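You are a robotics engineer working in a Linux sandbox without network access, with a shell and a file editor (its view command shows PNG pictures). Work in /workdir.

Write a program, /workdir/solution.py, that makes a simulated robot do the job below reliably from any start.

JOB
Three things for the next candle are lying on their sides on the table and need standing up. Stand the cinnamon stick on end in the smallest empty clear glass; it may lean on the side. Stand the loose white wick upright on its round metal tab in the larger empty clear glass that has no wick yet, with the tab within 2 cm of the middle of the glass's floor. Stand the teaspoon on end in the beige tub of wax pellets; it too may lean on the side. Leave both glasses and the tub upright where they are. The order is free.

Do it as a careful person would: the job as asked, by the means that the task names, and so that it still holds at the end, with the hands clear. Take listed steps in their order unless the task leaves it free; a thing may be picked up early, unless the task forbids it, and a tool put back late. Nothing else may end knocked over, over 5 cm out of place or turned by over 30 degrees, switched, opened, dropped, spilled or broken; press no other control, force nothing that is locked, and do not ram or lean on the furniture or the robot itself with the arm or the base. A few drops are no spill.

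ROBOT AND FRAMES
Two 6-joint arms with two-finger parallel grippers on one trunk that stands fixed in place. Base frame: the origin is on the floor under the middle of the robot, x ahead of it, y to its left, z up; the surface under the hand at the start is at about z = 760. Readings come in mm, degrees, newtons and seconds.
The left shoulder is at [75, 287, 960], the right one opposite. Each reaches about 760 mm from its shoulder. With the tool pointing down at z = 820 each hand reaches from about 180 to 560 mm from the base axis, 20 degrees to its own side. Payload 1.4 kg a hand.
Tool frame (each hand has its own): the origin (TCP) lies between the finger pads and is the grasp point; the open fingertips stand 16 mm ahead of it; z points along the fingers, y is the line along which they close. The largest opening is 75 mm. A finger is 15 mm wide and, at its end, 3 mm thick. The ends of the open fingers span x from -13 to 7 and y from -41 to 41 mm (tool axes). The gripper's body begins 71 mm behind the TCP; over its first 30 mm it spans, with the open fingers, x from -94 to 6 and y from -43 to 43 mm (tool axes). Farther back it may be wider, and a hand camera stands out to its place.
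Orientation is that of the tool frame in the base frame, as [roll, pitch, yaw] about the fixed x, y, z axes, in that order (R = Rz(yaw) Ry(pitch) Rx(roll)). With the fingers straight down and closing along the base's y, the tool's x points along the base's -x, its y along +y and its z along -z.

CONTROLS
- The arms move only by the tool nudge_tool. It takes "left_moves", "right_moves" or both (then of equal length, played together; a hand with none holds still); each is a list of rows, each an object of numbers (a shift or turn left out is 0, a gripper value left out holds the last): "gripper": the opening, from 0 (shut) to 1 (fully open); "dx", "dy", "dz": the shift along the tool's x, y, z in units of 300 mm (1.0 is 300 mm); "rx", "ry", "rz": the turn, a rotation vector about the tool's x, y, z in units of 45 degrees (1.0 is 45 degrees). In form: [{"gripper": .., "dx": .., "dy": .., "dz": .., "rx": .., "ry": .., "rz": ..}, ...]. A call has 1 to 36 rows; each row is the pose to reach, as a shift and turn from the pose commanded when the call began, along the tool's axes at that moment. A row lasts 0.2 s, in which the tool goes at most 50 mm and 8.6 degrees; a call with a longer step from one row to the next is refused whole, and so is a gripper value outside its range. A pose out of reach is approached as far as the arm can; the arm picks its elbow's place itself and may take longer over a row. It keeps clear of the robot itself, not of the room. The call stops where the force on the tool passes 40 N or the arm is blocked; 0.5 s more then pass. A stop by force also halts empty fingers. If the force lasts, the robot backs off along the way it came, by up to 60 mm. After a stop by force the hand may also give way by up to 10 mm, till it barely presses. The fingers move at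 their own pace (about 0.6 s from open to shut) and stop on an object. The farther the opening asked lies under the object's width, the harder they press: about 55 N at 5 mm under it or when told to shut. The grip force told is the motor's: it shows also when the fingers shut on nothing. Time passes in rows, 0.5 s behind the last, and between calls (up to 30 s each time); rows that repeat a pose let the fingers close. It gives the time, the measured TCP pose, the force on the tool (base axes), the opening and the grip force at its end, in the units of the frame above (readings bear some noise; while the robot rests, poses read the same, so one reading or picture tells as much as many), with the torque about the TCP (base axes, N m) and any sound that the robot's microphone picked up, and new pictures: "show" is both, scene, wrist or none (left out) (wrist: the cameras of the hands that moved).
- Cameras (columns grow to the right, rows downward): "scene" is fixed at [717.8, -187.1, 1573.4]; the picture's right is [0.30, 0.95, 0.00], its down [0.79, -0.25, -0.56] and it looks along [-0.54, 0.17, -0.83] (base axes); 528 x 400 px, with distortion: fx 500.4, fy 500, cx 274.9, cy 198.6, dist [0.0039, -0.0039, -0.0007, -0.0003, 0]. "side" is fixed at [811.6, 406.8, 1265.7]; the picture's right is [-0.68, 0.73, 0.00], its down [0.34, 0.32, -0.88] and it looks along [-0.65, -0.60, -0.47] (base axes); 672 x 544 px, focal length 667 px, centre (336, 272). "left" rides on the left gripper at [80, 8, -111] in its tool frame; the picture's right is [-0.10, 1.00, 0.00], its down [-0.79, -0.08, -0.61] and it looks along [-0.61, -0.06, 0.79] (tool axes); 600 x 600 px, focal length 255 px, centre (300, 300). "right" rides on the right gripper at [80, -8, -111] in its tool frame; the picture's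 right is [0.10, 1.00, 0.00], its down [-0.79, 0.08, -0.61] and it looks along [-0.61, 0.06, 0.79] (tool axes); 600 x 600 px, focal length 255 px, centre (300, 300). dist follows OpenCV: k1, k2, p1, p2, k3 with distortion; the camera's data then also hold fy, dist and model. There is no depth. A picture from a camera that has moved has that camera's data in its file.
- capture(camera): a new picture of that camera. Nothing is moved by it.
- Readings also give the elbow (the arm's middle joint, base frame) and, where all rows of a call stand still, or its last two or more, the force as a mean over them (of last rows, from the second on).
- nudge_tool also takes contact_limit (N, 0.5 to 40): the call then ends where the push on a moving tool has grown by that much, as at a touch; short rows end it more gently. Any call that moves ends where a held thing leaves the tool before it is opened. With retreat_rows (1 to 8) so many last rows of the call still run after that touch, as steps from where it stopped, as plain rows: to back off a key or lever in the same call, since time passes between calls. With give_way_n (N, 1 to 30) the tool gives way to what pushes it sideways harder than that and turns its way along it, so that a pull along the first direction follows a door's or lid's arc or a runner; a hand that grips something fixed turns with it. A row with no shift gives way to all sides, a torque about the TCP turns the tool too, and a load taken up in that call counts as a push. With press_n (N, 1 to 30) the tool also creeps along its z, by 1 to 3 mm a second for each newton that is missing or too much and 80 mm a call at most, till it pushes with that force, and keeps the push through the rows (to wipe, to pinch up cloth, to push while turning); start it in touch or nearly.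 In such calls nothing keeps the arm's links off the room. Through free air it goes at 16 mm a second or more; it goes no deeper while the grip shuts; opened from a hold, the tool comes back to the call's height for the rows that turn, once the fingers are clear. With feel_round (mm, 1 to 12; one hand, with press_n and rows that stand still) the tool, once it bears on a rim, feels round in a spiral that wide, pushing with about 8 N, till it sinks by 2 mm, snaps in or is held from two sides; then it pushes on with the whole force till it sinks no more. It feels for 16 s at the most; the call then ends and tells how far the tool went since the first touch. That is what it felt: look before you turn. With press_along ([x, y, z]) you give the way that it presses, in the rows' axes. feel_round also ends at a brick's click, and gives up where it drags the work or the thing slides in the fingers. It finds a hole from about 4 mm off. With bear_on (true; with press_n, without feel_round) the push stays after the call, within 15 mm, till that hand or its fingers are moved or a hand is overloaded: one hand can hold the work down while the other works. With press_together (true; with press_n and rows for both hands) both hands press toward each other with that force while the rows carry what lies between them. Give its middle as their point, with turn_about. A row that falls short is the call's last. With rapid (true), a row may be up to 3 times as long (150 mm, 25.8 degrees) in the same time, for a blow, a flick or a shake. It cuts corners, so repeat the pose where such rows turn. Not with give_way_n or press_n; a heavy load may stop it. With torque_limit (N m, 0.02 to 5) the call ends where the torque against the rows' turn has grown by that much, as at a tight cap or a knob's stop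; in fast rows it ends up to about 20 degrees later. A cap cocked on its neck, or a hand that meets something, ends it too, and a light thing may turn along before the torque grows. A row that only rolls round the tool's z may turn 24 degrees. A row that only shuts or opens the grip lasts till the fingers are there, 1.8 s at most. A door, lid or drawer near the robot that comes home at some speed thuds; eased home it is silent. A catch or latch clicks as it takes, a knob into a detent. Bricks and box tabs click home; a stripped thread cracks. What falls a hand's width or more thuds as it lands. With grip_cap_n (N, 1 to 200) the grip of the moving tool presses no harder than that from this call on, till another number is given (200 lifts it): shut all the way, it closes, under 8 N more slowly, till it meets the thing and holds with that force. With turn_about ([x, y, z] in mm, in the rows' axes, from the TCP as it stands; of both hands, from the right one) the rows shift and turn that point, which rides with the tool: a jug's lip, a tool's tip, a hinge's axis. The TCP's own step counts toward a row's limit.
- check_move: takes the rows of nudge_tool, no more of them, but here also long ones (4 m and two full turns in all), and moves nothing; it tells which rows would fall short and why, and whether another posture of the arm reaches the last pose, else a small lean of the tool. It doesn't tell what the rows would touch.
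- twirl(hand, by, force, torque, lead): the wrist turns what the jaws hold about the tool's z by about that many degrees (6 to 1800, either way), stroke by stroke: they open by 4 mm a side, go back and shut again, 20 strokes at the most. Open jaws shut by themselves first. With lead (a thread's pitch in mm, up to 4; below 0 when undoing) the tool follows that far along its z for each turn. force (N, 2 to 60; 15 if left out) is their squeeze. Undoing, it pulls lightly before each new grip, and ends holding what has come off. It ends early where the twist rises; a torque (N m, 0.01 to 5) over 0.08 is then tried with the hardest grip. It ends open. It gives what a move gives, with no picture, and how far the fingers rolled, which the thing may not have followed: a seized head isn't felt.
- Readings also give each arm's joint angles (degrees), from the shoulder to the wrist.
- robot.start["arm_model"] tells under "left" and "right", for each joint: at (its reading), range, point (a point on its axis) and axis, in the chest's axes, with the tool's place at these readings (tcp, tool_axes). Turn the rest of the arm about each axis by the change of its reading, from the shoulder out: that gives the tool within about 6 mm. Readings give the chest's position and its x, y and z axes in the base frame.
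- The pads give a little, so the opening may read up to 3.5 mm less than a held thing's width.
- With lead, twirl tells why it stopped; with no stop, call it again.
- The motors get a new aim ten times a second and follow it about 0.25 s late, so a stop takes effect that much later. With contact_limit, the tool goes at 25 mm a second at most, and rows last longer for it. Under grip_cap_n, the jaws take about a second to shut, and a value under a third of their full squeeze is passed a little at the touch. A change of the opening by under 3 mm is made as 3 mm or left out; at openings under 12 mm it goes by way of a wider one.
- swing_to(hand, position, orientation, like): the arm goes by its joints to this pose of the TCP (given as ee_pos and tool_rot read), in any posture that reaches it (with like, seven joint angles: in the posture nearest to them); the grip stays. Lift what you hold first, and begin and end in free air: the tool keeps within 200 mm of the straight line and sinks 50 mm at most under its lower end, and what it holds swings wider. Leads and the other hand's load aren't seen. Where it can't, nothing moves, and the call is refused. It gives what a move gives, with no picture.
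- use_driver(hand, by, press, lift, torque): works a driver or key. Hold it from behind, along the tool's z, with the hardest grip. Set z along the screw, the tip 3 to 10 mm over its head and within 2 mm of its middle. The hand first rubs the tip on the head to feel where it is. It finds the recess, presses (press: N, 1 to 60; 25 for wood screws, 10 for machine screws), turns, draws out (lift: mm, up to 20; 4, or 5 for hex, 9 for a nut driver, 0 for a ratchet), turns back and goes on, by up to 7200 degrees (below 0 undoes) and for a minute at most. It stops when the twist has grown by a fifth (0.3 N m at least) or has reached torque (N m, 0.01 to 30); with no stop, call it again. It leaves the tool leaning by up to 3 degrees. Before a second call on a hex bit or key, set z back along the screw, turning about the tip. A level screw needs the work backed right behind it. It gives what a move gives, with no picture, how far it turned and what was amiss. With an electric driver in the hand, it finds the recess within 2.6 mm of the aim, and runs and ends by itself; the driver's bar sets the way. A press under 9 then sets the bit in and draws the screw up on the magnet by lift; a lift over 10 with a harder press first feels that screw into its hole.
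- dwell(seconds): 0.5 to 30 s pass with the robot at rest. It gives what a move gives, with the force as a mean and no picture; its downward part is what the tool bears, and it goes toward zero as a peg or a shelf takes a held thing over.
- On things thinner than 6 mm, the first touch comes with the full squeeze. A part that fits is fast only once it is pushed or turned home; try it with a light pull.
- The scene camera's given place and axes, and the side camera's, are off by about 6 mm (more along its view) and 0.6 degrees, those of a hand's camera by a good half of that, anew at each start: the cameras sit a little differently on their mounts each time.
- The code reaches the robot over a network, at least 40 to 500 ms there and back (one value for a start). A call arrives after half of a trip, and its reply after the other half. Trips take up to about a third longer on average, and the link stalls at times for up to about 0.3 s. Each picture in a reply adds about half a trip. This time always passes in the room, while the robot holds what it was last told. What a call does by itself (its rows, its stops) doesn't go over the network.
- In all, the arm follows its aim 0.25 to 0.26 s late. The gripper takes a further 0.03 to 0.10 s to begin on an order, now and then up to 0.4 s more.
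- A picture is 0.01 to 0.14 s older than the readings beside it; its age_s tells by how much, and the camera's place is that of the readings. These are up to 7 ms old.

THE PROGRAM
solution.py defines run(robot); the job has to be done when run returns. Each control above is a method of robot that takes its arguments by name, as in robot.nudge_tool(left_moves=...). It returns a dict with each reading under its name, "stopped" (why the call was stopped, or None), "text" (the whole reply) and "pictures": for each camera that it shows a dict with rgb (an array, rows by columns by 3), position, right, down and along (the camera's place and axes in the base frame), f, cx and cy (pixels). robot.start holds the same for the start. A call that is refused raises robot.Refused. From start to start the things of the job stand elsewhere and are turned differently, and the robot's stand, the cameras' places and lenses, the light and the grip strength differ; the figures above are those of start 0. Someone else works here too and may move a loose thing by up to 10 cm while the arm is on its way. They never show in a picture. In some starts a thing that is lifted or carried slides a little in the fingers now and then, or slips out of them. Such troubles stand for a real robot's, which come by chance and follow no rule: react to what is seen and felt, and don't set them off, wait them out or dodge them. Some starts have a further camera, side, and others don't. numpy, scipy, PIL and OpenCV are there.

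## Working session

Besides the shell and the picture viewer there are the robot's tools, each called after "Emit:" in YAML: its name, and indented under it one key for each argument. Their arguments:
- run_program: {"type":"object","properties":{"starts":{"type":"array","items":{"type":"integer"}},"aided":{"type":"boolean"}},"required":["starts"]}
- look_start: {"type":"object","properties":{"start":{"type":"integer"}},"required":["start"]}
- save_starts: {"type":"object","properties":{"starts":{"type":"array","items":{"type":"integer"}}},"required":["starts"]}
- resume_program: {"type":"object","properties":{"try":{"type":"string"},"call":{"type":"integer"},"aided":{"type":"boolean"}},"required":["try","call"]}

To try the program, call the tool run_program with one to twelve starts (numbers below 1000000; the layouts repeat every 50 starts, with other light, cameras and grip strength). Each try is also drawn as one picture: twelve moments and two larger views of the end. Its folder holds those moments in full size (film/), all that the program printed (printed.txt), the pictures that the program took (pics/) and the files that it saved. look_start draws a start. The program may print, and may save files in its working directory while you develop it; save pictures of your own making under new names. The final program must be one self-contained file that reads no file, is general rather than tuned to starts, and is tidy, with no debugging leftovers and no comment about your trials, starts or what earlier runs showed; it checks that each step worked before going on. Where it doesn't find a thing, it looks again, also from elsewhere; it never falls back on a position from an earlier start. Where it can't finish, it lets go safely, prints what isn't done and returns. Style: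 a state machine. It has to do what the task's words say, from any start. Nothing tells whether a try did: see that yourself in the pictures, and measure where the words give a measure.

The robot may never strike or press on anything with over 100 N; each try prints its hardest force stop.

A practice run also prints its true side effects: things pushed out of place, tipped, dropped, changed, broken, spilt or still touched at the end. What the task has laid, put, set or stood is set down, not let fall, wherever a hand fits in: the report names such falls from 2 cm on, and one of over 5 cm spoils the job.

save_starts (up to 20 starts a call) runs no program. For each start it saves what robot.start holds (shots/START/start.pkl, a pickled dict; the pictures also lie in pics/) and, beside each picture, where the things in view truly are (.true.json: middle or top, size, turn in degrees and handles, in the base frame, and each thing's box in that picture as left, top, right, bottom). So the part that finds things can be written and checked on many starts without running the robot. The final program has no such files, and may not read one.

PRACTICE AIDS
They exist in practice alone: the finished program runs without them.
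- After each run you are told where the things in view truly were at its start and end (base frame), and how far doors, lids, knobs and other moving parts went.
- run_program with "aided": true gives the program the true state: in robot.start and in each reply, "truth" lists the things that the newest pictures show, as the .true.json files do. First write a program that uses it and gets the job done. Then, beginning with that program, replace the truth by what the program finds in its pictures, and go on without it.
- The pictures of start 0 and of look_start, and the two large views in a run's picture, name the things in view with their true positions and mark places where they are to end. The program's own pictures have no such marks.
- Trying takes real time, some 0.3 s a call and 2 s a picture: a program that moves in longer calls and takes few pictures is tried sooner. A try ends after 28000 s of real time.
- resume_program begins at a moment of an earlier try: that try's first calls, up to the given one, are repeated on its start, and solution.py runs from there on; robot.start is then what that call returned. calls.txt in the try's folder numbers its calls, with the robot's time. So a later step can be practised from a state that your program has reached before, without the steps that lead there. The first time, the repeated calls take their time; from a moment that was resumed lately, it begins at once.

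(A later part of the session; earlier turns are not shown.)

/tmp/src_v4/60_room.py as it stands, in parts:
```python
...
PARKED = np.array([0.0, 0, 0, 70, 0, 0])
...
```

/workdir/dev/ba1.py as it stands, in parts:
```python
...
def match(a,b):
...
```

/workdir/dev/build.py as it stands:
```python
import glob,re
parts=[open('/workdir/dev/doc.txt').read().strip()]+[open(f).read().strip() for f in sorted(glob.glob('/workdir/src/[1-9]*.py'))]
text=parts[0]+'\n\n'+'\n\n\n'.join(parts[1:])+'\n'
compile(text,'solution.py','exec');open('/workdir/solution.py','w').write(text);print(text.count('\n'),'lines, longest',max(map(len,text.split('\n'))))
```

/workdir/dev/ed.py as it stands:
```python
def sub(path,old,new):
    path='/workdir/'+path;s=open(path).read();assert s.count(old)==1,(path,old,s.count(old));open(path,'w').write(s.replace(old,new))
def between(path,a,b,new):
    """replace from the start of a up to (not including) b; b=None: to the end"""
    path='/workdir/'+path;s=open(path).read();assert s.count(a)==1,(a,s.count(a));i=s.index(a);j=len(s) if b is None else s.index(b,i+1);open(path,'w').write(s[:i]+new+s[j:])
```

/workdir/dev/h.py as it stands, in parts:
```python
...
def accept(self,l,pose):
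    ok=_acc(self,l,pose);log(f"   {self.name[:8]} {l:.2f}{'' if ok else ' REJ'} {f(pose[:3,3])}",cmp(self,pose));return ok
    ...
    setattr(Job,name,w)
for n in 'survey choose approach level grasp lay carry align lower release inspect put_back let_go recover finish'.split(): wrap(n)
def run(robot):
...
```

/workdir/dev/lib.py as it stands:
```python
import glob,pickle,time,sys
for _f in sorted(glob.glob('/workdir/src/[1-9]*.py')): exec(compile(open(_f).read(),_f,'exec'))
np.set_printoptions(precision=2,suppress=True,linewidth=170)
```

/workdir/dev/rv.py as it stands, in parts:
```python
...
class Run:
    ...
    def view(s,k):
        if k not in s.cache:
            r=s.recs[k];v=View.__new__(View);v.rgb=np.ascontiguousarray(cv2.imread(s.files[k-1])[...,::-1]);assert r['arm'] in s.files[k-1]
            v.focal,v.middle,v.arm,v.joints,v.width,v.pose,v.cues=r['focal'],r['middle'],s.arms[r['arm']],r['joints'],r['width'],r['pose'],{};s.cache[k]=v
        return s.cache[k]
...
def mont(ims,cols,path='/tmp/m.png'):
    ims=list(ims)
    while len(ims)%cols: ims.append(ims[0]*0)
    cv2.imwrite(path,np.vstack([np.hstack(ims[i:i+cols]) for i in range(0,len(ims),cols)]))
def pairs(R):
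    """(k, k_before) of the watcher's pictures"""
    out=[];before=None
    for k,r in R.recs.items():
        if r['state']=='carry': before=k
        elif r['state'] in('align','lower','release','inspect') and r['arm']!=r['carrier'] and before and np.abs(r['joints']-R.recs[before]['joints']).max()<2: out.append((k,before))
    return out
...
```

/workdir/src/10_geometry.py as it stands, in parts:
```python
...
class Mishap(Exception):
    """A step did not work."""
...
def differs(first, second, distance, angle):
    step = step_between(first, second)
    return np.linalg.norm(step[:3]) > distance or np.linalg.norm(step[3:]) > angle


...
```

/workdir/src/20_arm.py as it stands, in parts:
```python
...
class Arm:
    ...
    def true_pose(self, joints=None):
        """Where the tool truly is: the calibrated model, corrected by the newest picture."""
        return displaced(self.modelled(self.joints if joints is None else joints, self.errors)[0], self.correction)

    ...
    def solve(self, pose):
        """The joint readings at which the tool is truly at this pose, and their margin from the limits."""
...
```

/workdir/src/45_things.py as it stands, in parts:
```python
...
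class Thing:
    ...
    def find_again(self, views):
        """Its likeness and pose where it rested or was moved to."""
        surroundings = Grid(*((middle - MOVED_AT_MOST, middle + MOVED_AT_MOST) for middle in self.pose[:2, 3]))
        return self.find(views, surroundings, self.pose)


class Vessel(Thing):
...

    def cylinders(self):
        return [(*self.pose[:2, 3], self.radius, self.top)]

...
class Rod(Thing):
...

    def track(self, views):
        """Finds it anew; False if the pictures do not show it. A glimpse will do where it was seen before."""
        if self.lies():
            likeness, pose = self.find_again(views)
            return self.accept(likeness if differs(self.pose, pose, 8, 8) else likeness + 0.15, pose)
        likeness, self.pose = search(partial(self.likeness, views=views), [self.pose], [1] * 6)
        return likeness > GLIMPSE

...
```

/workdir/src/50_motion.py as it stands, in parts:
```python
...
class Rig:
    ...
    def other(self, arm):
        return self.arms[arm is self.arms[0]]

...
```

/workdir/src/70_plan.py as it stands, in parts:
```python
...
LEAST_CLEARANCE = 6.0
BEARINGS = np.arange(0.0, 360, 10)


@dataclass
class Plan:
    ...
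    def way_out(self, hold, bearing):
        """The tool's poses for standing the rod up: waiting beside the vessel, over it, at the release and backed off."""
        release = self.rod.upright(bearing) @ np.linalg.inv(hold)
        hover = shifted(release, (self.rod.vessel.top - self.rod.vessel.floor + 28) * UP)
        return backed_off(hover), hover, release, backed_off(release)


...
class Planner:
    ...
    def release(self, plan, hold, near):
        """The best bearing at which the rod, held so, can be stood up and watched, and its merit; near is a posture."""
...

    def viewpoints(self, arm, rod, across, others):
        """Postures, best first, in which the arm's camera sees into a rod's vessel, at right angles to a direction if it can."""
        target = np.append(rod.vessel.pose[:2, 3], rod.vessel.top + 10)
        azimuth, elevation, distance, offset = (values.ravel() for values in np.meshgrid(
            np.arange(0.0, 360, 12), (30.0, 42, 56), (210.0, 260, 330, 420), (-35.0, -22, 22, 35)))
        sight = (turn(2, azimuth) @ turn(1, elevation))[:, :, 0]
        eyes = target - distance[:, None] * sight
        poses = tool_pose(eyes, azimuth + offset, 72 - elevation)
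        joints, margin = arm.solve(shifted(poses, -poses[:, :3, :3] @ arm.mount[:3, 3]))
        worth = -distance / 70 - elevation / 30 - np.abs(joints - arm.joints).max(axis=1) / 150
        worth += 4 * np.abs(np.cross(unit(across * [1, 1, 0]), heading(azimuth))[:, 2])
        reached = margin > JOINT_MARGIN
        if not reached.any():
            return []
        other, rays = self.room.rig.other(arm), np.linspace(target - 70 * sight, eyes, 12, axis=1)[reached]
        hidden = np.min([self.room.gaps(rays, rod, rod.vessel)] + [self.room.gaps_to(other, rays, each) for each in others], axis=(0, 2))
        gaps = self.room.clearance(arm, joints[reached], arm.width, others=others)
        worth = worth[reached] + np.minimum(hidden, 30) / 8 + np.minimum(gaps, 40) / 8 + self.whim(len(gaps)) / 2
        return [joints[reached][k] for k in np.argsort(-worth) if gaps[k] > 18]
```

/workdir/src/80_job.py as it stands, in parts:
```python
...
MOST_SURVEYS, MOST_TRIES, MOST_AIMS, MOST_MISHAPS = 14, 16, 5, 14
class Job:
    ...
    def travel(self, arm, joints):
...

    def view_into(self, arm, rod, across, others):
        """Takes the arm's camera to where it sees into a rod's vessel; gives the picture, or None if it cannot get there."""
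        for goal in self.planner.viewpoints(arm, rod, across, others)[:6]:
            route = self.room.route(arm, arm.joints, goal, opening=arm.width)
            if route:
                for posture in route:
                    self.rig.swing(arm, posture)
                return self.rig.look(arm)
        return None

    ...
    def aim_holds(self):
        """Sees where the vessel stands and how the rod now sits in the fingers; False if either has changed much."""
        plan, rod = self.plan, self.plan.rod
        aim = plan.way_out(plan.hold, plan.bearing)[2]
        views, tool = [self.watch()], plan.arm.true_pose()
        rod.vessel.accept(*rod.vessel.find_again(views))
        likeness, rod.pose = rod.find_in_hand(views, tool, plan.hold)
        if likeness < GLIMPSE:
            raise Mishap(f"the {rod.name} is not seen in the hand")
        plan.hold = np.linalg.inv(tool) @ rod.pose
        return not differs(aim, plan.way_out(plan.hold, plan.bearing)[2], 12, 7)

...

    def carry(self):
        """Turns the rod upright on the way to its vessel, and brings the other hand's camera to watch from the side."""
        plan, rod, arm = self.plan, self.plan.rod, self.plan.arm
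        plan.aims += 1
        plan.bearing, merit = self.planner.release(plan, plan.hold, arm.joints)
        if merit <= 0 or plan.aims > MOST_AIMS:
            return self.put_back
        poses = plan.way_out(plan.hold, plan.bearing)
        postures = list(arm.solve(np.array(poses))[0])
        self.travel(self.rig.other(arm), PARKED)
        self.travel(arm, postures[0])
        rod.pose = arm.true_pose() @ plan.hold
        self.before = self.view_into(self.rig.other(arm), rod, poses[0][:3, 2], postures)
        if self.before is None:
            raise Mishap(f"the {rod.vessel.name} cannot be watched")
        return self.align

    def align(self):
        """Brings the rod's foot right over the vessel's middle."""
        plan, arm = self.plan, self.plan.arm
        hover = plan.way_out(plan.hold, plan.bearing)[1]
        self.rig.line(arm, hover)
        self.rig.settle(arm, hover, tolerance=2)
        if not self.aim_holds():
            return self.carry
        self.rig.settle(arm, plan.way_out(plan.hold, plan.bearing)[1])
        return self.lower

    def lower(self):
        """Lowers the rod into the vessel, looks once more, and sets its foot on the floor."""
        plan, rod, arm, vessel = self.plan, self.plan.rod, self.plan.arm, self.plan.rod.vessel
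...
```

Emit:
run_program:
  starts: [44,46,48,0,1,2,3,4]
  aided: true

```text
start 44: the program ran to its end; ended at 540 s after 301 calls; force stops 0; side effects: none; picture: runs/027_start44/film.png
truly, at the start (base frame, mm): cinnamon stick middle [380.0, 40.0, 765.0], turned -90.0 degrees; votive glass top [535.0, -27.0, 767.0], turned 120.0 degrees; tabbed wick middle [410.0, -40.0, 765.0], turned -90.0 degrees; middle of the spare jar's floor top [467.0, -228.0, 767.0], turned -138.0 degrees; teaspoon middle [308.0, 36.0, 767.0], turned 122.0 degrees; spare jar middle [467.0, -228.0, 801.0], turned -138.0 degrees; votive glass middle [535.0, -27.0, 791.0], turned 120.0 degrees; wax pellet tub middle [530.0, 160.0, 804.0], turned -90.0 degrees; rosewood chopstick middle [652.0, 166.0, 843.0], turned 77.0 degrees; rose petal middle [579.0, 254.0, 763.0], turned 8.0 degrees; right table drawer middle [492.0, 100.0, 648.0], slid to 0.0 (shut 0.0, open 320.0)
truly, at the end (base frame, mm): cinnamon stick middle [539.0, -32.0, 809.0], turned -50.0 degrees; votive glass top [535.0, -27.0, 767.0], turned 121.0 degrees; tabbed wick middle [470.0, -229.0, 827.0], turned -79.0 degrees; middle of the spare jar's floor top [467.0, -228.0, 767.0], turned -139.0 degrees; teaspoon middle [534.0, 159.0, 840.0], turned -120.0 degrees; wax tub top [530.0, 160.0, 764.0], turned -90.0 degrees; spare jar middle [467.0, -228.0, 801.0], turned -139.0 degrees; wax pellet tub middle [530.0, 160.0, 804.0], turned -90.0 degrees; rose petal middle [579.0, 254.0, 763.0], turned 8.0 degrees; rose petal middle [594.0, 267.0, 763.0], turned 6.0 degrees; rose petal middle [612.0, 249.0, 763.0], turned 11.0 degrees; rosewood chopstick middle [652.0, 166.0, 843.0],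 turned 77.0 degrees; rose petal middle [621.0, 254.0, 763.0], turned -80.0 degrees; rose petal middle [637.0, 248.0, 763.0], turned -57.0 degrees; votive glass middle [535.0, -27.0, 791.0], turned 121.0 degrees; amber candle jar middle [659.0, 143.0, 817.0], turned -90.0 degrees
truly, parts that move: right table drawer slides from 0 (shut) to 320 (open) mm: 0 at the start, 0 to 0 on the way, 0 at the end
Done: standing the cinnamon stick in the small glass.
Done: standing the wick in the larger glass.
Done: standing the teaspoon in the tub.

start 46: the program ran to its end; ended at 721 s after 363 calls; force stops 0; side effects: none; picture: runs/027_start46/film.png
truly, at the start (base frame, mm): cinnamon stick middle [270.0, 50.0, 765.0], turned 7.0 degrees; votive glass top [449.0, -50.0, 767.0], turned -121.0 degrees; tabbed wick middle [310.0, -40.0, 765.0], turned -90.0 degrees; middle of the spare jar's floor top [491.0, -235.0, 767.0], turned -147.0 degrees; teaspoon middle [324.0, 279.0, 767.0], turned 96.0 degrees; wax pellet tub middle [430.0, 160.0, 804.0], turned -90.0 degrees; rosewood chopstick middle [552.0, 166.0, 843.0], turned 78.0 degrees; votive glass middle [449.0, -50.0, 791.0], turned -121.0 degrees; rose petal middle [479.0, 254.0, 763.0], turned 8.0 degrees; amber candle jar middle [559.0, 143.0, 817.0], turned -90.0 degrees; spare jar middle [491.0, -235.0, 801.0], turned -147.0 degrees; rose bud middle [601.0, 225.0, 765.0], turned -79.0 degrees; rose bud middle [610.0, 212.0, 765.0], turned -78.0 degrees; rose bud middle [606.0, 236.0, 766.0], turned 105.0 degrees; rose bud middle [626.0, 215.0, 767.0], turned -115.0 degrees; rose bud middle [621.0, 229.0, 767.0], turned 12.0 degrees
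truly, at the end (base frame, mm): cinnamon stick middle [451.0, -49.0, 809.0], turned 40.0 degrees; votive glass top [449.0, -50.0, 767.0], turned -121.0 degrees; tabbed wick middle [495.0, -236.0, 827.0], turned 36.0 degrees; middle of the spare jar's floor top [491.0, -235.0, 767.0], turned -147.0 degrees; teaspoon middle [435.0, 160.0, 839.0], turned 97.0 degrees; wax pellet tub middle [430.0, 160.0, 804.0], turned -90.0 degrees; spare jar middle [491.0, -235.0, 801.0], turned -147.0 degrees; rosewood chopstick middle [552.0, 166.0, 843.0], turned 78.0 degrees; rose petal middle [574.0, 341.0, 763.0], turned -102.0 degrees; amber candle jar middle [559.0, 143.0, 817.0], turned -90.0 degrees; star anise middle [594.0, 360.0, 765.0], turned -102.0 degrees; star anise middle [604.0, 343.0, 768.0], turned -59.0 degrees; votive glass middle [449.0, -50.0, 791.0], turned -121.0 degrees; rose bud middle [606.0, 236.0, 766.0], turned 105.0 degrees; rose bud middle [601.0, 225.0, 765.0], turned -79.0 degrees; star anise middle [607.0, 368.0, 765.0], turned -106.0 degrees
Done: standing the cinnamon stick in the small glass.
Done: standing the wick in the larger glass.
Done: standing the teaspoon in the tub.

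start 48: the program ran to its end; ended at 471 s after 252 calls; force stops 0; side effects: none; picture: runs/027_start48/film.png
truly, at the start (base frame, mm): cinnamon stick middle [323.0, -66.0, 765.0], turned -82.0 degrees; votive glass top [497.0, -95.0, 767.0], turned 13.0 degrees; tabbed wick middle [360.0, -90.0, 765.0], turned -90.0 degrees; middle of the spare jar's floor top [614.0, -86.0, 767.0], turned 65.0 degrees; teaspoon middle [293.0, 203.0, 767.0], turned 105.0 degrees; wax pellet tub middle [473.0, 90.0, 804.0], turned -93.0 degrees; votive glass middle [497.0, -95.0, 791.0], turned 13.0 degrees; rose petal middle [529.0, 204.0, 763.0], turned 8.0 degrees; rosewood chopstick middle [602.0, 116.0, 843.0], turned 77.0 degrees; rose petal middle [587.0, 198.0, 763.0], turned -57.0 degrees; amber candle jar middle [609.0, 93.0, 817.0], turned -90.0 degrees; right table drawer middle [442.0, 50.0, 648.0], slid to 0.0 (shut 0.0, open 320.0); spare jar middle [614.0, -86.0, 801.0], turned 65.0 degrees; rose bud middle [651.0, 174.0, 765.0], turned -79.0 degrees; rose petal middle [624.0, 291.0, 763.0], turned -102.0 degrees; rose bud middle [656.0, 185.0, 766.0], turned 105.0 degrees
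truly, at the end (base frame, mm): cinnamon stick middle [498.0, -95.0, 809.0], turned 93.0 degrees; votive glass top [497.0, -95.0, 767.0], turned 13.0 degrees; tabbed wick middle [620.0, -87.0, 827.0], turned 70.0 degrees; middle of the spare jar's floor top [614.0, -86.0, 767.0], turned 65.0 degrees; teaspoon middle [477.0, 90.0, 838.0], turned 96.0 degrees; wax tub top [473.0, 90.0, 764.0], turned -93.0 degrees; rose petal middle [529.0, 204.0, 763.0], turned 8.0 degrees; wax pellet tub middle [473.0, 90.0, 804.0], turned -93.0 degrees; votive glass middle [497.0, -95.0, 791.0], turned 13.0 degrees; rosewood chopstick middle [602.0, 116.0, 843.0], turned 77.0 degrees; rose petal middle [587.0, 198.0, 763.0], turned -57.0 degrees; rose petal middle [624.0, 291.0, 763.0], turned -102.0 degrees; star anise middle [644.0, 309.0, 765.0], turned -102.0 degrees; star anise middle [654.0, 293.0, 768.0], turned -59.0 degrees; star anise middle [657.0, 318.0, 765.0], turned -106.0 degrees; star anise middle [659.0, 332.0, 767.0], turned -73.0 degrees
truly, parts that move: right table drawer slides from 0 (shut) to 320 (open) mm: 0 at the start, 0 to 0 on the way, 0 at the end
Done: standing the cinnamon stick in the small glass.
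Done: standing the wick in the larger glass.
Done: standing the teaspoon in the tub.

start 0: the program ran to its end; ended at 557 s after 329 calls; force stops 0; side effects: none; picture: runs/027_start0/film.png
truly, at the start (base frame, mm): cinnamon stick middle [280.0, -10.0, 765.0], turned -90.0 degrees; votive glass top [472.0, -84.0, 767.0], turned -112.0 degrees; tabbed wick middle [310.0, -90.0, 765.0], turned -90.0 degrees; middle of the spare jar's floor top [437.0, -268.0, 767.0], turned 5.0 degrees; teaspoon middle [270.0, 124.0, 767.0], turned 25.0 degrees; wax pellet tub middle [430.0, 110.0, 804.0], turned -90.0 degrees; spare jar middle [437.0, -268.0, 801.0], turned 5.0 degrees; votive glass middle [472.0, -84.0, 791.0], turned -112.0 degrees; rosewood chopstick middle [552.0, 116.0, 843.0], turned 77.0 degrees; rose petal middle [479.0, 204.0, 763.0], turned 8.0 degrees; rose petal middle [494.0, 218.0, 763.0], turned 6.0 degrees; rose petal middle [512.0, 199.0, 763.0], turned 11.0 degrees; amber candle jar middle [559.0, 93.0, 817.0], turned -90.0 degrees; rose petal middle [521.0, 205.0, 763.0], turned -80.0 degrees; rose petal middle [537.0, 198.0, 763.0], turned -57.0 degrees; rose bud middle [601.0, 175.0, 765.0], turned -79.0 degrees
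truly, at the end (base frame, mm): cinnamon stick middle [466.0, -81.0, 805.0], turned -39.0 degrees; votive glass top [472.0, -84.0, 767.0], turned -112.0 degrees; tabbed wick middle [442.0, -275.0, 827.0], turned -38.0 degrees; middle of the spare jar's floor top [437.0, -268.0, 767.0], turned 5.0 degrees; teaspoon middle [436.0, 105.0, 841.0], turned 91.0 degrees; spare jar middle [437.0, -268.0, 801.0], turned 5.0 degrees; rose petal middle [479.0, 204.0, 763.0], turned 8.0 degrees; wax pellet tub middle [430.0, 110.0, 804.0], turned -90.0 degrees; rose petal middle [494.0, 218.0, 763.0], turned 6.0 degrees; rose petal middle [512.0, 199.0, 763.0], turned 11.0 degrees; rose petal middle [521.0, 205.0, 763.0], turned -80.0 degrees; rosewood chopstick middle [552.0, 116.0, 843.0], turned 77.0 degrees; rose petal middle [537.0, 198.0, 763.0], turned -57.0 degrees; rose petal middle [574.0, 291.0, 763.0], turned -102.0 degrees; votive glass middle [472.0, -84.0, 791.0], turned -112.0 degrees; star anise middle [594.0, 309.0, 765.0], turned -102.0 degrees
Done: standing the cinnamon stick in the small glass.
Done: standing the wick in the larger glass.
Done: standing the teaspoon in the tub.

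start 1: the program ran to its end; ended at 673 s after 334 calls; force stops 0; side effects: none; picture: runs/027_start1/film.png
truly, at the start (base frame, mm): cinnamon stick middle [380.0, 40.0, 765.0], turned -90.0 degrees; votive glass top [566.0, 0.0, 767.0], turned 90.0 degrees; tabbed wick middle [410.0, -40.0, 765.0], turned -90.0 degrees; middle of the spare jar's floor top [673.0, -164.0, 767.0], turned 94.0 degrees; teaspoon middle [421.0, 286.0, 767.0], turned 108.0 degrees; wax pellet tub middle [530.0, 160.0, 804.0], turned -90.0 degrees; votive glass middle [566.0, 0.0, 791.0], turned 90.0 degrees; rose petal middle [579.0, 254.0, 763.0], turned 8.0 degrees; rosewood chopstick middle [652.0, 166.0, 843.0], turned 77.0 degrees; rose petal middle [594.0, 267.0, 763.0], turned 6.0 degrees; rose petal middle [612.0, 249.0, 763.0], turned 11.0 degrees; right table drawer middle [492.0, 100.0, 648.0], slid to 0.0 (shut 0.0, open 320.0); rose petal middle [621.0, 254.0, 763.0], turned -80.0 degrees; amber candle jar middle [659.0, 143.0, 817.0], turned -90.0 degrees; rose petal middle [637.0, 248.0, 763.0], turned -57.0 degrees
truly, at the end (base frame, mm): cinnamon stick middle [558.0, -4.0, 808.0], turned 5.0 degrees; votive glass top [568.0, 2.0, 767.0], turned 88.0 degrees; tabbed wick middle [675.0, -165.0, 827.0], turned 32.0 degrees; middle of the spare jar's floor top [673.0, -164.0, 767.0], turned 94.0 degrees; teaspoon middle [536.0, 160.0, 841.0], turned 114.0 degrees; wax tub top [530.0, 160.0, 764.0], turned -90.0 degrees; wax pellet tub middle [530.0, 160.0, 804.0], turned -90.0 degrees; rose petal middle [579.0, 254.0, 763.0], turned 8.0 degrees; rose petal middle [594.0, 267.0, 763.0], turned 6.0 degrees; rose petal middle [607.0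, 264.0, 762.0], turned -170.0 degrees; rose petal middle [612.0, 249.0, 763.0], turned 11.0 degrees; rose petal middle [615.0, 263.0, 762.0], turned -54.0 degrees; rosewood chopstick middle [652.0, 166.0, 843.0], turned 77.0 degrees; rose petal middle [615.0, 241.0, 763.0], turned -119.0 degrees; rose petal middle [621.0, 254.0, 763.0], turned -80.0 degrees; rose petal middle [637.0, 248.0, 763.0], turned -57.0 degrees
truly, parts that move: right table drawer slides from 0 (shut) to 320 (open) mm: 0 at the start, 0 to 0 on the way, 0 at the end
Done: standing the cinnamon stick in the small glass.
Done: standing the wick in the larger glass.
Done: standing the teaspoon in the tub.

start 2: the program ran to its end; ended at 777 s after 419 calls; force stops 0; side effects: none; picture: runs/027_start2/film.png
truly, at the start (base frame, mm): cinnamon stick middle [318.0, 56.0, 765.0], turned 91.0 degrees; votive glass top [541.0, 28.0, 767.0], turned -158.0 degrees; tabbed wick middle [360.0, 10.0, 765.0], turned -90.0 degrees; middle of the spare jar's floor top [528.0, -77.0, 767.0], turned -95.0 degrees; teaspoon middle [307.0, 312.0, 767.0], turned -34.0 degrees; wax pellet tub middle [480.0, 210.0, 804.0], turned -90.0 degrees; rosewood chopstick middle [602.0, 216.0, 843.0], turned 77.0 degrees; rose petal middle [529.0, 304.0, 763.0], turned 8.0 degrees; rose petal middle [544.0, 318.0, 763.0], turned 6.0 degrees; spare jar middle [528.0, -77.0, 801.0], turned -95.0 degrees; rose petal middle [562.0, 299.0, 763.0], turned 11.0 degrees; rose petal middle [565.0, 291.0, 763.0], turned -119.0 degrees; rose petal middle [571.0, 305.0, 763.0], turned -80.0 degrees; amber candle jar middle [609.0, 193.0, 817.0], turned -90.0 degrees; votive glass middle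 [541.0, 28.0, 791.0], turned -158.0 degrees; rose petal middle [587.0, 298.0, 763.0], turned -57.0 degrees
truly, at the end (base frame, mm): cinnamon stick middle [547.0, 25.0, 809.0], turned 140.0 degrees; votive glass top [541.0, 28.0, 767.0], turned -158.0 degrees; tabbed wick middle [532.0, -79.0, 827.0], turned -121.0 degrees; middle of the spare jar's floor top [528.0, -77.0, 767.0], turned -95.0 degrees; teaspoon middle [486.0, 209.0, 840.0], turned 135.0 degrees; wax pellet tub middle [480.0, 210.0, 804.0], turned -90.0 degrees; rosewood chopstick middle [602.0, 216.0, 843.0], turned 77.0 degrees; rose petal middle [529.0, 304.0, 763.0], turned 8.0 degrees; rose petal middle [544.0, 318.0, 763.0], turned 6.0 degrees; rose petal middle [562.0, 299.0, 763.0], turned 11.0 degrees; rose petal middle [565.0, 291.0, 763.0], turned -119.0 degrees; rose petal middle [571.0, 305.0, 763.0], turned -80.0 degrees; spare jar middle [528.0, -77.0, 801.0], turned -95.0 degrees; amber candle jar middle [609.0, 193.0, 817.0], turned -90.0 degrees; votive glass middle [541.0, 28.0, 791.0], turned -158.0 degrees
Done: standing the cinnamon stick in the small glass.
Done: standing the wick in the larger glass.
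Done: standing the teaspoon in the tub.

start 3: the program ran to its end; ended at 452 s after 242 calls; force stops 0; side effects: none; picture: runs/027_start3/film.png
truly, at the start (base frame, mm): cinnamon stick middle [411.0, -69.0, 765.0], turned -97.0 degrees; votive glass top [590.0, -97.0, 767.0], turned -74.0 degrees; tabbed wick middle [460.0, -140.0, 765.0], turned -90.0 degrees; middle of the spare jar's floor top [559.0, -222.0, 767.0], turned -168.0 degrees; teaspoon middle [378.0, 121.0, 767.0], turned 133.0 degrees; wax pellet tub middle [580.0, 60.0, 804.0], turned -90.0 degrees; spare jar middle [559.0, -222.0, 801.0], turned -168.0 degrees; votive glass middle [590.0, -97.0, 791.0], turned -74.0 degrees; rose petal middle [629.0, 154.0, 763.0], turned 8.0 degrees; rose petal middle [644.0, 167.0, 763.0], turned 6.0 degrees
truly, at the end (base frame, mm): cinnamon stick middle [595.0, -97.0, 809.0], turned 42.0 degrees; votive glass top [590.0, -97.0, 767.0], turned -74.0 degrees; tabbed wick middle [559.0, -223.0, 827.0], turned -30.0 degrees; middle of the spare jar's floor top [559.0, -222.0, 767.0], turned -168.0 degrees; teaspoon middle [585.0, 60.0, 838.0], turned 109.0 degrees; spare jar middle [559.0, -222.0, 801.0], turned -168.0 degrees; votive glass middle [590.0, -97.0, 791.0], turned -74.0 degrees; wax pellet tub middle [580.0, 60.0, 804.0], turned -90.0 degrees; rose petal middle [629.0, 154.0, 763.0], turned 8.0 degrees; rose petal middle [644.0, 167.0, 763.0], turned 6.0 degrees; rose petal middle [657.0, 164.0, 762.0], turned -170.0 degrees; rose petal middle [665.0, 163.0, 762.0], turned -54.0 degrees; rose petal middle [662.0, 149.0, 763.0], turned 11.0 degrees; rose petal middle [665.0, 141.0, 763.0], turned -119.0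 degrees; rose petal middle [671.0, 154.0, 763.0], turned -80.0 degrees
truly, parts that move: right table drawer slides from 0 (shut) to 320 (open) mm: 0 at the start, 0 to 0 on the way, 0 at the end
Done: standing the cinnamon stick in the small glass.
Done: standing the wick in the larger glass.
Done: standing the teaspoon in the tub.

start 4: the program ran to its end; ended at 718 s after 326 calls; force stops 0; side effects: none; picture: runs/027_start4/film.png
truly, at the start (base frame, mm): cinnamon stick middle [280.0, 40.0, 765.0], turned -90.0 degrees; votive glass top [522.0, -33.0, 767.0], turned -19.0 degrees; tabbed wick middle [310.0, -40.0, 765.0], turned -90.0 degrees; middle of the spare jar's floor top [586.0, -135.0, 767.0], turned 21.0 degrees; teaspoon middle [322.0, 257.0, 767.0], turned 95.0 degrees; wax pellet tub middle [430.0, 160.0, 804.0], turned -90.0 degrees; rosewood chopstick middle [552.0, 166.0, 843.0], turned 77.0 degrees; rose petal middle [479.0, 254.0, 763.0], turned 8.0 degrees; votive glass middle [522.0, -33.0, 791.0], turned -19.0 degrees; rose petal middle [494.0, 268.0, 763.0], turned 6.0 degrees; amber candle jar middle [559.0, 143.0, 817.0], turned -90.0 degrees; rose petal middle [515.0, 241.0, 763.0], turned -119.0 degrees; rose petal middle [512.0, 249.0, 763.0], turned 11.0 degrees; rose petal middle [507.0, 264.0, 762.0], turned -170.0 degrees; rose petal middle [515.0, 263.0, 762.0], turned -54.0 degrees; rose petal middle [521.0, 255.0, 763.0], turned -80.0 degrees
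truly, at the end (base frame, mm): cinnamon stick middle [525.0, -38.0, 809.0], turned 149.0 degrees; votive glass top [522.0, -33.0, 767.0], turned -19.0 degrees; tabbed wick middle [593.0, -136.0, 827.0], turned 50.0 degrees; middle of the spare jar's floor top [586.0, -135.0, 767.0], turned 21.0 degrees; teaspoon middle [436.0, 159.0, 838.0], turned 92.0 degrees; wax pellet tub middle [430.0, 160.0, 804.0], turned -90.0 degrees; rose petal middle [479.0, 254.0, 763.0], turned 8.0 degrees; rose petal middle [494.0, 268.0, 763.0], turned 6.0 degrees; rosewood chopstick middle [552.0, 166.0, 843.0], turned 77.0 degrees; rose petal middle [507.0, 264.0, 762.0], turned -170.0 degrees; rose petal middle [512.0, 249.0, 763.0], turned 11.0 degrees; rose petal middle [515.0, 263.0, 762.0], turned -54.0 degrees; rose petal middle [515.0, 241.0, 763.0], turned -119.0 degrees; rose petal middle [521.0, 255.0, 763.0], turned -80.0 degrees; rose petal middle [537.0, 248.0, 763.0], turned -57.0 degrees; rose petal middle [574.0, 341.0, 763.0], turned -102.0 degrees
Done: standing the cinnamon stick in the small glass.
Done: standing the wick in the larger glass.
Done: standing the teaspoon in the tub.
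```

```bash
cd /workdir; grep -E "ease|opened|SLID|MOVED|MISHAP|REJ|cpu" runs/027_*/log.txt | sed 's/runs.027_start//;s/.log.txt//' | awk '{print}' | cut -c1-135 | grep -vE "ease excess \[[^ ]* [^ ]* -?[0-5]\.[0-9] " | head -64; python dev/build.py
```

```text
0:234s c124 r8m release 
0:   opened, moved [-0.6 0.6 -2.0 0.4 0.4 0.1]
0:   larger g 0.11 REJ [434.2 -277.8 760.0] err[-2.9 -8.4]
0:   larger g 0.09 REJ [433.6 -279.5 760.0] err[-3.5 -10.1]
0:317s c176 r10m release 
0:   opened, moved [-0.5 0.7 -2.3 -0.3 0.7 0.4]
0:   !!MOVED teaspoon [272.0, 122.0, 767.0] -> [270.0, 126.0, 767.0] 25.0 25.0 between 381.6 382.9
0:   ease excess [-10.8 6.2 -23.8 2.4 5.4 1.6] moved [0.5 -1.2 1.9 -0.3 -0.4 -0.4]
0:540s c323 r18m release 
0:   opened, moved [-2.3 0.7 -1.6 0.2 0.8 -0.0]
0:cpu 95 MB 311
1:   ease excess [-4.1 1.3 -7.3 1.0 1.7 0.1] moved [0.1 0.1 0.1 -0.0 0.0 0.0]
1:202s c86 r7m release 
1:   opened, moved [-0.1 0.5 -0.8 0.1 0.1 0.1]
1:   ease excess [-5.3 1.1 -11.5 0.7 1.8 0.1] moved [0.2 0.8 0.2 -0.1 0.0 0.0]
1:375s c176 r11m release 
1:   opened, moved [-0.1 0.1 -0.3 -0.0 0.1 -0.0]
1:   !!MOVED teaspoon [422.0, 286.0, 767.0] -> [414.0, 290.0, 767.0] 108.0 107.0 between 444.2 445.9
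1:   !!MOVED teaspoon [414.0, 290.0, 767.0] -> [418.0, 291.0, 767.0] 107.0 108.0 between 445.9 447.3
1:   !!MOVED teaspoon [428.0, 298.0, 768.0] -> [423.0, 299.0, 767.0] 78.0 78.0 between 494.1 496.3
1:   ease excess [-14.7 2.4 -22.9 0.5 5.2 1.2] moved [1.3 0.4 2.2 -0.0 -0.3 -0.1]
1:654s c328 r20m release 
1:   opened, moved [0.7 -0.6 0.5 -0.1 -0.3 -0.1]
1:cpu 83 MB 396
2:   !!MOVED cinnamon stick [458.0, 73.0, 765.0] -> [461.0, 71.0, 765.0] 59.0 58.0 between 233.5 236.5
2:   !!SLID [26.6 -0.4 32.2] hold [27.2 0.0 23.5] w 18.1 t 249.3 z 903.0 tilt 102
2:330s c171 r10m release 
2:   opened, moved [-0.6 0.8 -2.2 0.1 0.3 0.0]
2:   !!MOVED tabbed wick [357.0, -34.0, 765.0] -> [353.0, -31.0, 765.0] -46.0 -34.0 between 419.1 422.4
2:   ease excess [-1.5 3.1 -10.6 0.7 1.3 0.7] moved [0.3 -0.2 0.4 -0.1 -0.2 -0.0]
2:518s c276 r15m release 
2:   opened, moved [0.2 0.5 -0.2 -0.1 0.1 0.1]
2:   ease excess [-12.6 0.5 -18.7 0.0 4.7 0.5] moved [1.5 -0.5 0.9 -0.2 -0.5 0.1]
2:760s c413 r23m release 
2:   opened, moved [-0.7 0.1 -1.1 0.0 0.2 0.0]
2:cpu 111 MB 369
3:194s c90 r6m release 
3:   opened, moved [-0.2 0.1 -0.2 -0.0 -0.0 0.0]
3:   !!SLID [43.7 4.2 22.5] hold [43.8 0.0 23.4] w 1.3 t 251.8 z 937.0 tilt 2
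3:   larger g 0.12 REJ [553.1 -231.0 760.0] err[-4.5 -11.6]
3:   larger g 0.12 REJ [553.2 -230.6 760.0] err[-4.4 -11.2]
3:   ease excess [-3.1 -1.4 -9.0 -0.4 0.9 0.2] moved [-0.1 0.1 0.4 0.0 0.0 0.1]
3:287s c144 r9m release 
3:   opened, moved [0.1 0.1 0.1 0.1 -0.2 -0.0]
3:   ease excess [-12.7 3.5 -48.8 2.1 8.2 0.3] moved [1.6 -0.4 4.9 -0.3 -0.8 -0.0]
3:435s c236 r15m release 
3:   opened, moved [0.4 0.4 0.2 0.0 -0.0 0.1]
3:cpu 58 MB 377
4:   !!SLID [30.0 -0.5 19.7] hold [27.2 0.0 22.8] w 18.0 t 274.7 z 765.0 tilt 0
4:360s c156 r10m release 
4:   opened, moved [-0.5 -0.1 -0.4 0.1 0.1 0.1]
4:   ease excess [-3.9 -1.4 -10.3 0.2 2.4 -0.1] moved [0.2 -0.5 0.1 -0.0 -0.0 -0.1]
4:479s c216 r14m release 
4:   opened, moved [-0.1 0.2 -0.1 0.0 0.0 0.1]
4:   !!MOVED teaspoon [323.0, 257.0, 767.0] -> [312.0, 266.0, 767.0] 96.0 91.0 between 555.6 557.6
4:   ease excess [-16.4 0.3 -24.2 0.3 6.7 0.2] moved [1.5 -0.2 2.1 -0.2 -0.5 -0.2]
4:698s c320 r21m release 
4:   opened, moved [-0.8 0.0 -0.6 0.0 0.2 0.0]
4:cpu 104 MB 318
44:   ease excess [-2.3 2.6 -12.6 1.7 1.5 0.6] moved [0.4 0.5 0.5 -0.0 0.0 0.0]
44:191s c91 r6m release 
44:   opened, moved [0.1 0.4 -0.2 -0.0 0.0 -0.1]
44:   ease excess [-2.9 2.9 -22.0 1.6 2.0 -0.2] moved [0.0 -0.0 0.9 -0.1 -0.1 0.1]
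44:369s c194 r11m release 
1544 lines, longest 137
```

```bash
cd /workdir && grep -h "MOVED" runs/0{10,11,12,13,22,27}_*/log.txt | python -c "
import sys,re,numpy as np
for l in sys.stdin:
    m=re.match(r'\s*!!MOVED (.*?) (\[.*?\]) -> (\[.*?\])',l);a,b=np.array(eval(m[2])),np.array(eval(m[3]))
    if np.linalg.norm((a-b)[:2])>25 and abs(a[2]-b[2])<3: print(l.strip()[:130])
"; grep -hE "^   (larger g|small gl|tub) " runs/0{12,13,22,27}_*/log.txt | awk '{n=($1=="tub")?$2:$3; k=$1" "(int(n*10)/10); c[k]++} END{for(k in c) print k,c[k]}' | sort | tr '\n' ';'; cd dev; rm -f /tmp/m.png; python - <<'EOF'
from rv import *
ims=[]
for n in ('027_start0','027_start3'):
    R=Run(n)
    for k,b in pairs(R):
        if R.recs[k]['rod']=='wick' and R.recs[k]['state']=='lower':
            v=R.view(k);ims.append(v.rgb[...,::-1]);print(n,v.pose[:3,3],v.pose[:3,2],R.recs[k]['known']['larger glass'][:2,3])
mont(ims,2)
EOF
```

```text
!!MOVED teaspoon [312.0, 255.0, 767.0] -> [302.0, 330.0, 767.0] 103.0 103.0 between 120.3 123.6
!!MOVED cinnamon stick [312.0, 115.0, 959.0] -> [467.0, 54.0, 959.0] 133.0 109.0 between 350.5 354.1
!!MOVED cinnamon stick [422.0, 201.0, 944.0] -> [380.0, 177.0, 945.0] -128.0 167.0 between 360.1 364.4
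!!MOVED teaspoon [282.0, 115.0, 957.0] -> [429.0, 56.0, 957.0] 105.0 152.0 between 177.3 180.8
!!MOVED cinnamon stick [311.0, 119.0, 959.0] -> [459.0, 54.0, 959.0] 137.0 114.0 between 371.6 374.7
!!MOVED cinnamon stick [379.0, 176.0, 946.0] -> [418.0, 140.0, 948.0] 32.0 19.0 between 754.0 757.1
!!MOVED tabbed wick [301.0, 126.0, 951.0] -> [456.0, 66.0, 949.0] -11.0 -65.0 between 1226.7 1229.9
!!MOVED teaspoon [370.0, 164.0, 939.0] -> [402.0, 134.0, 939.0] -151.0 -165.0 between 240.3 243.5
!!MOVED teaspoon [301.0, 98.0, 949.0] -> [450.0, 55.0, 949.0] 79.0 123.0 between 708.2 711.7
!!MOVED tabbed wick [293.0, -100.0, 953.0] -> [442.0, -54.0, 955.0] 132.0 58.0 between 920.3 923.9
!!MOVED tabbed wick [295.0, -99.0, 954.0] -> [444.0, -53.0, 955.0] 131.0 58.0 between 1170.8 1174.5
!!MOVED cinnamon stick [379.0, 157.0, 959.0] -> [420.0, 129.0, 957.0] -126.0 -154.0 between 1086.0 1089.3
!!MOVED teaspoon [353.0, 255.0, 767.0] -> [424.0, 272.0, 767.0] -108.0 -115.0 between 131.2 135.1
!!MOVED tabbed wick [411.0, -40.0, 765.0] -> [460.0, -50.0, 765.0] -164.0 157.0 between 268.9 270.8
!!MOVED teaspoon [309.0, 267.0, 767.0] -> [307.0, 199.0, 767.0] 140.0 141.0 between 359.2 362.4
!!MOVED teaspoon [288.0, 287.0, 767.0] -> [335.0, 234.0, 767.0] 50.0 57.0 between 386.5 389.9
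!!MOVED teaspoon [386.0, 296.0, 767.0] -> [398.0, 195.0, 767.0] 155.0 145.0 between 374.1 376.9
!!MOVED wax pellet tub [530.0, 160.0, 804.0] -> [512.0, 127.0, 804.0] -90.0 -95.0 between 471.8 474.3
!!MOVED teaspoon [293.0, 203.0, 767.0] -> [368.0, 139.0, 767.0] 105.0 106.0 between 320.9 322.5
larger 0 3;larger 0.1 7;larger 0.2 2;larger 0.3 15;larger 0.4 73;larger 0.5 42;larger 0.6 3;small 0.1 6;small 0.2 2;small 0.3 20;small 0.4 47;small 0.5 74;small 0.6 12;tub 0.2 7;tub 0.3 24;tub 0.4 86;tub 0.5 25;027_start0 [ 404.8    13.23 1022.94] [ 0.61 -0.77 -0.17] [ 437.87 -271.45]
027_start3 [ 440.46  124.47 1067.46] [ 0.59 -0.79 -0.18] [ 558.84 -222.01]
```

View /tmp/m.png

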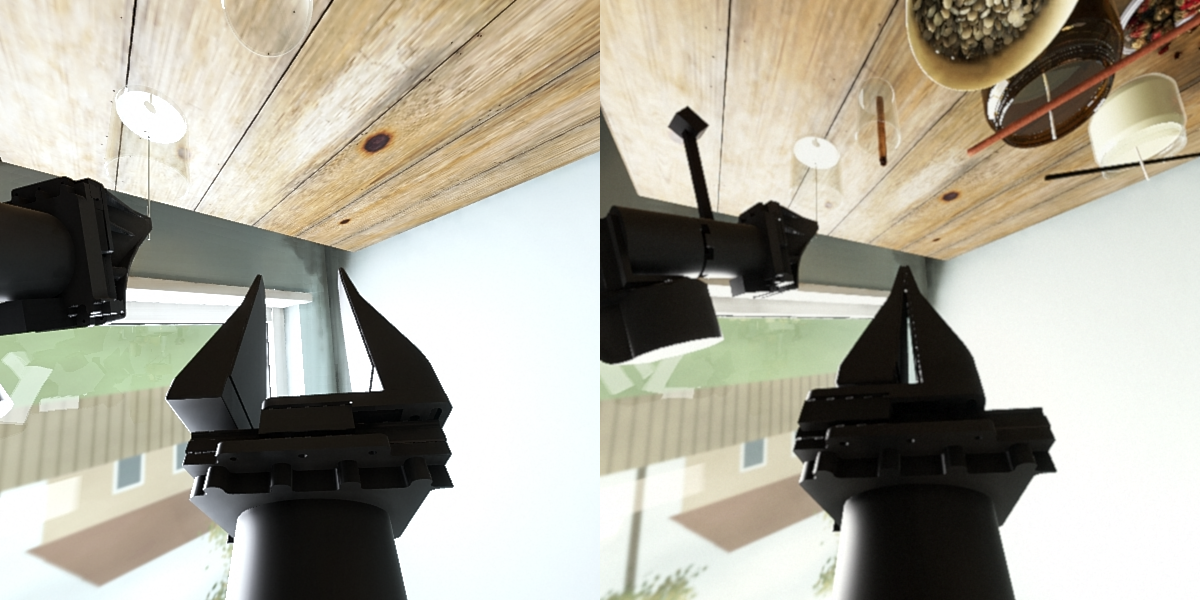

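```bash
cd /workdir/dev && python - <<'EOF'
from ed import *
T='src/45_things.py';J='src/80_job.py';P='src/70_plan.py'
sub(P,'def viewpoints(self, arm, rod, across, others):','def viewpoints(self, arm, rod, across, others, elevations=FROM_ASIDE):')
sub(P,'(30.0, 42, 56), (210.0','elevations, (210.0')
sub(P,'BEARINGS = np.arange(0.0, 360, 10)\n','BEARINGS = np.arange(0.0, 360, 10)\nFROM_ASIDE, FROM_ABOVE = (30.0, 42, 56), (58.0, 68)\n')
sub(J,'def view_into(self, arm, rod, across, others):','def view_into(self, arm, rod, across, others, elevations=FROM_ASIDE):')
sub(J,'self.planner.viewpoints(arm, rod, across, others)[:6]','self.planner.viewpoints(arm, rod, across, others, elevations)[:6]')
sub(J,'rod.vessel.accept(*rod.vessel.find_again(views))','rod.vessel.track(views)')
sub(T,'''    def cylinders(self):
        return [(*self.pose''','''    def track(self, views):
        """Finds it anew; False if the pictures do not show it."""
        return self.accept(*self.find_again(views))

    def cylinders(self):
        return [(*self.pose''')
between(J,'    def carry(self):','    def align(self):','''    def carry(self):
        """Turns the rod upright on the way to its vessel, and waits beside that."""
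        plan, arm = self.plan, self.plan.arm
        plan.aims += 1
        plan.bearing, merit = self.planner.release(plan, plan.hold, arm.joints)
        if merit <= 0 or plan.aims > MOST_AIMS:
            return self.put_back
        self.travel(self.rig.other(arm), PARKED)
        self.travel(arm, arm.solve(plan.way_out(plan.hold, plan.bearing)[0])[0])
        plan.rod.pose = arm.true_pose() @ plan.hold
        return self.post_watch

    def post_watch(self):
        """Brings the other hand's camera to watch from the side; if it cannot make out the vessel, it first looks from above."""
        plan, vessel = self.plan, self.plan.rod.vessel
        expected, poses = vessel.pose, np.array(plan.way_out(plan.hold, plan.bearing))
        view = partial(self.view_into, self.rig.other(plan.arm), plan.rod, poses[0, :3, 2], plan.arm.solve(poses)[0])
        self.before = view(FROM_ASIDE)
        if self.before and not vessel.track([self.before]):
            from_above = view(FROM_ABOVE)
            if from_above:
                vessel.track([from_above])
                self.before = view(FROM_ASIDE)
        if differs(expected, vessel.pose, 12, 7):
            return self.carry
        if self.before is None:
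            raise Mishap(f"the {vessel.name} cannot be watched")
        return self.align

''')
sub('dev/h.py','lay carry align','lay carry post_watch align')
sub('dev/rv.py',"if r['state']=='carry': before=k","if r['state'] in('carry','post_watch'): before=k")
EOF
cd .. && python dev/build.py && python -c "import solution"
```

```text
1561 lines, longest 137
```

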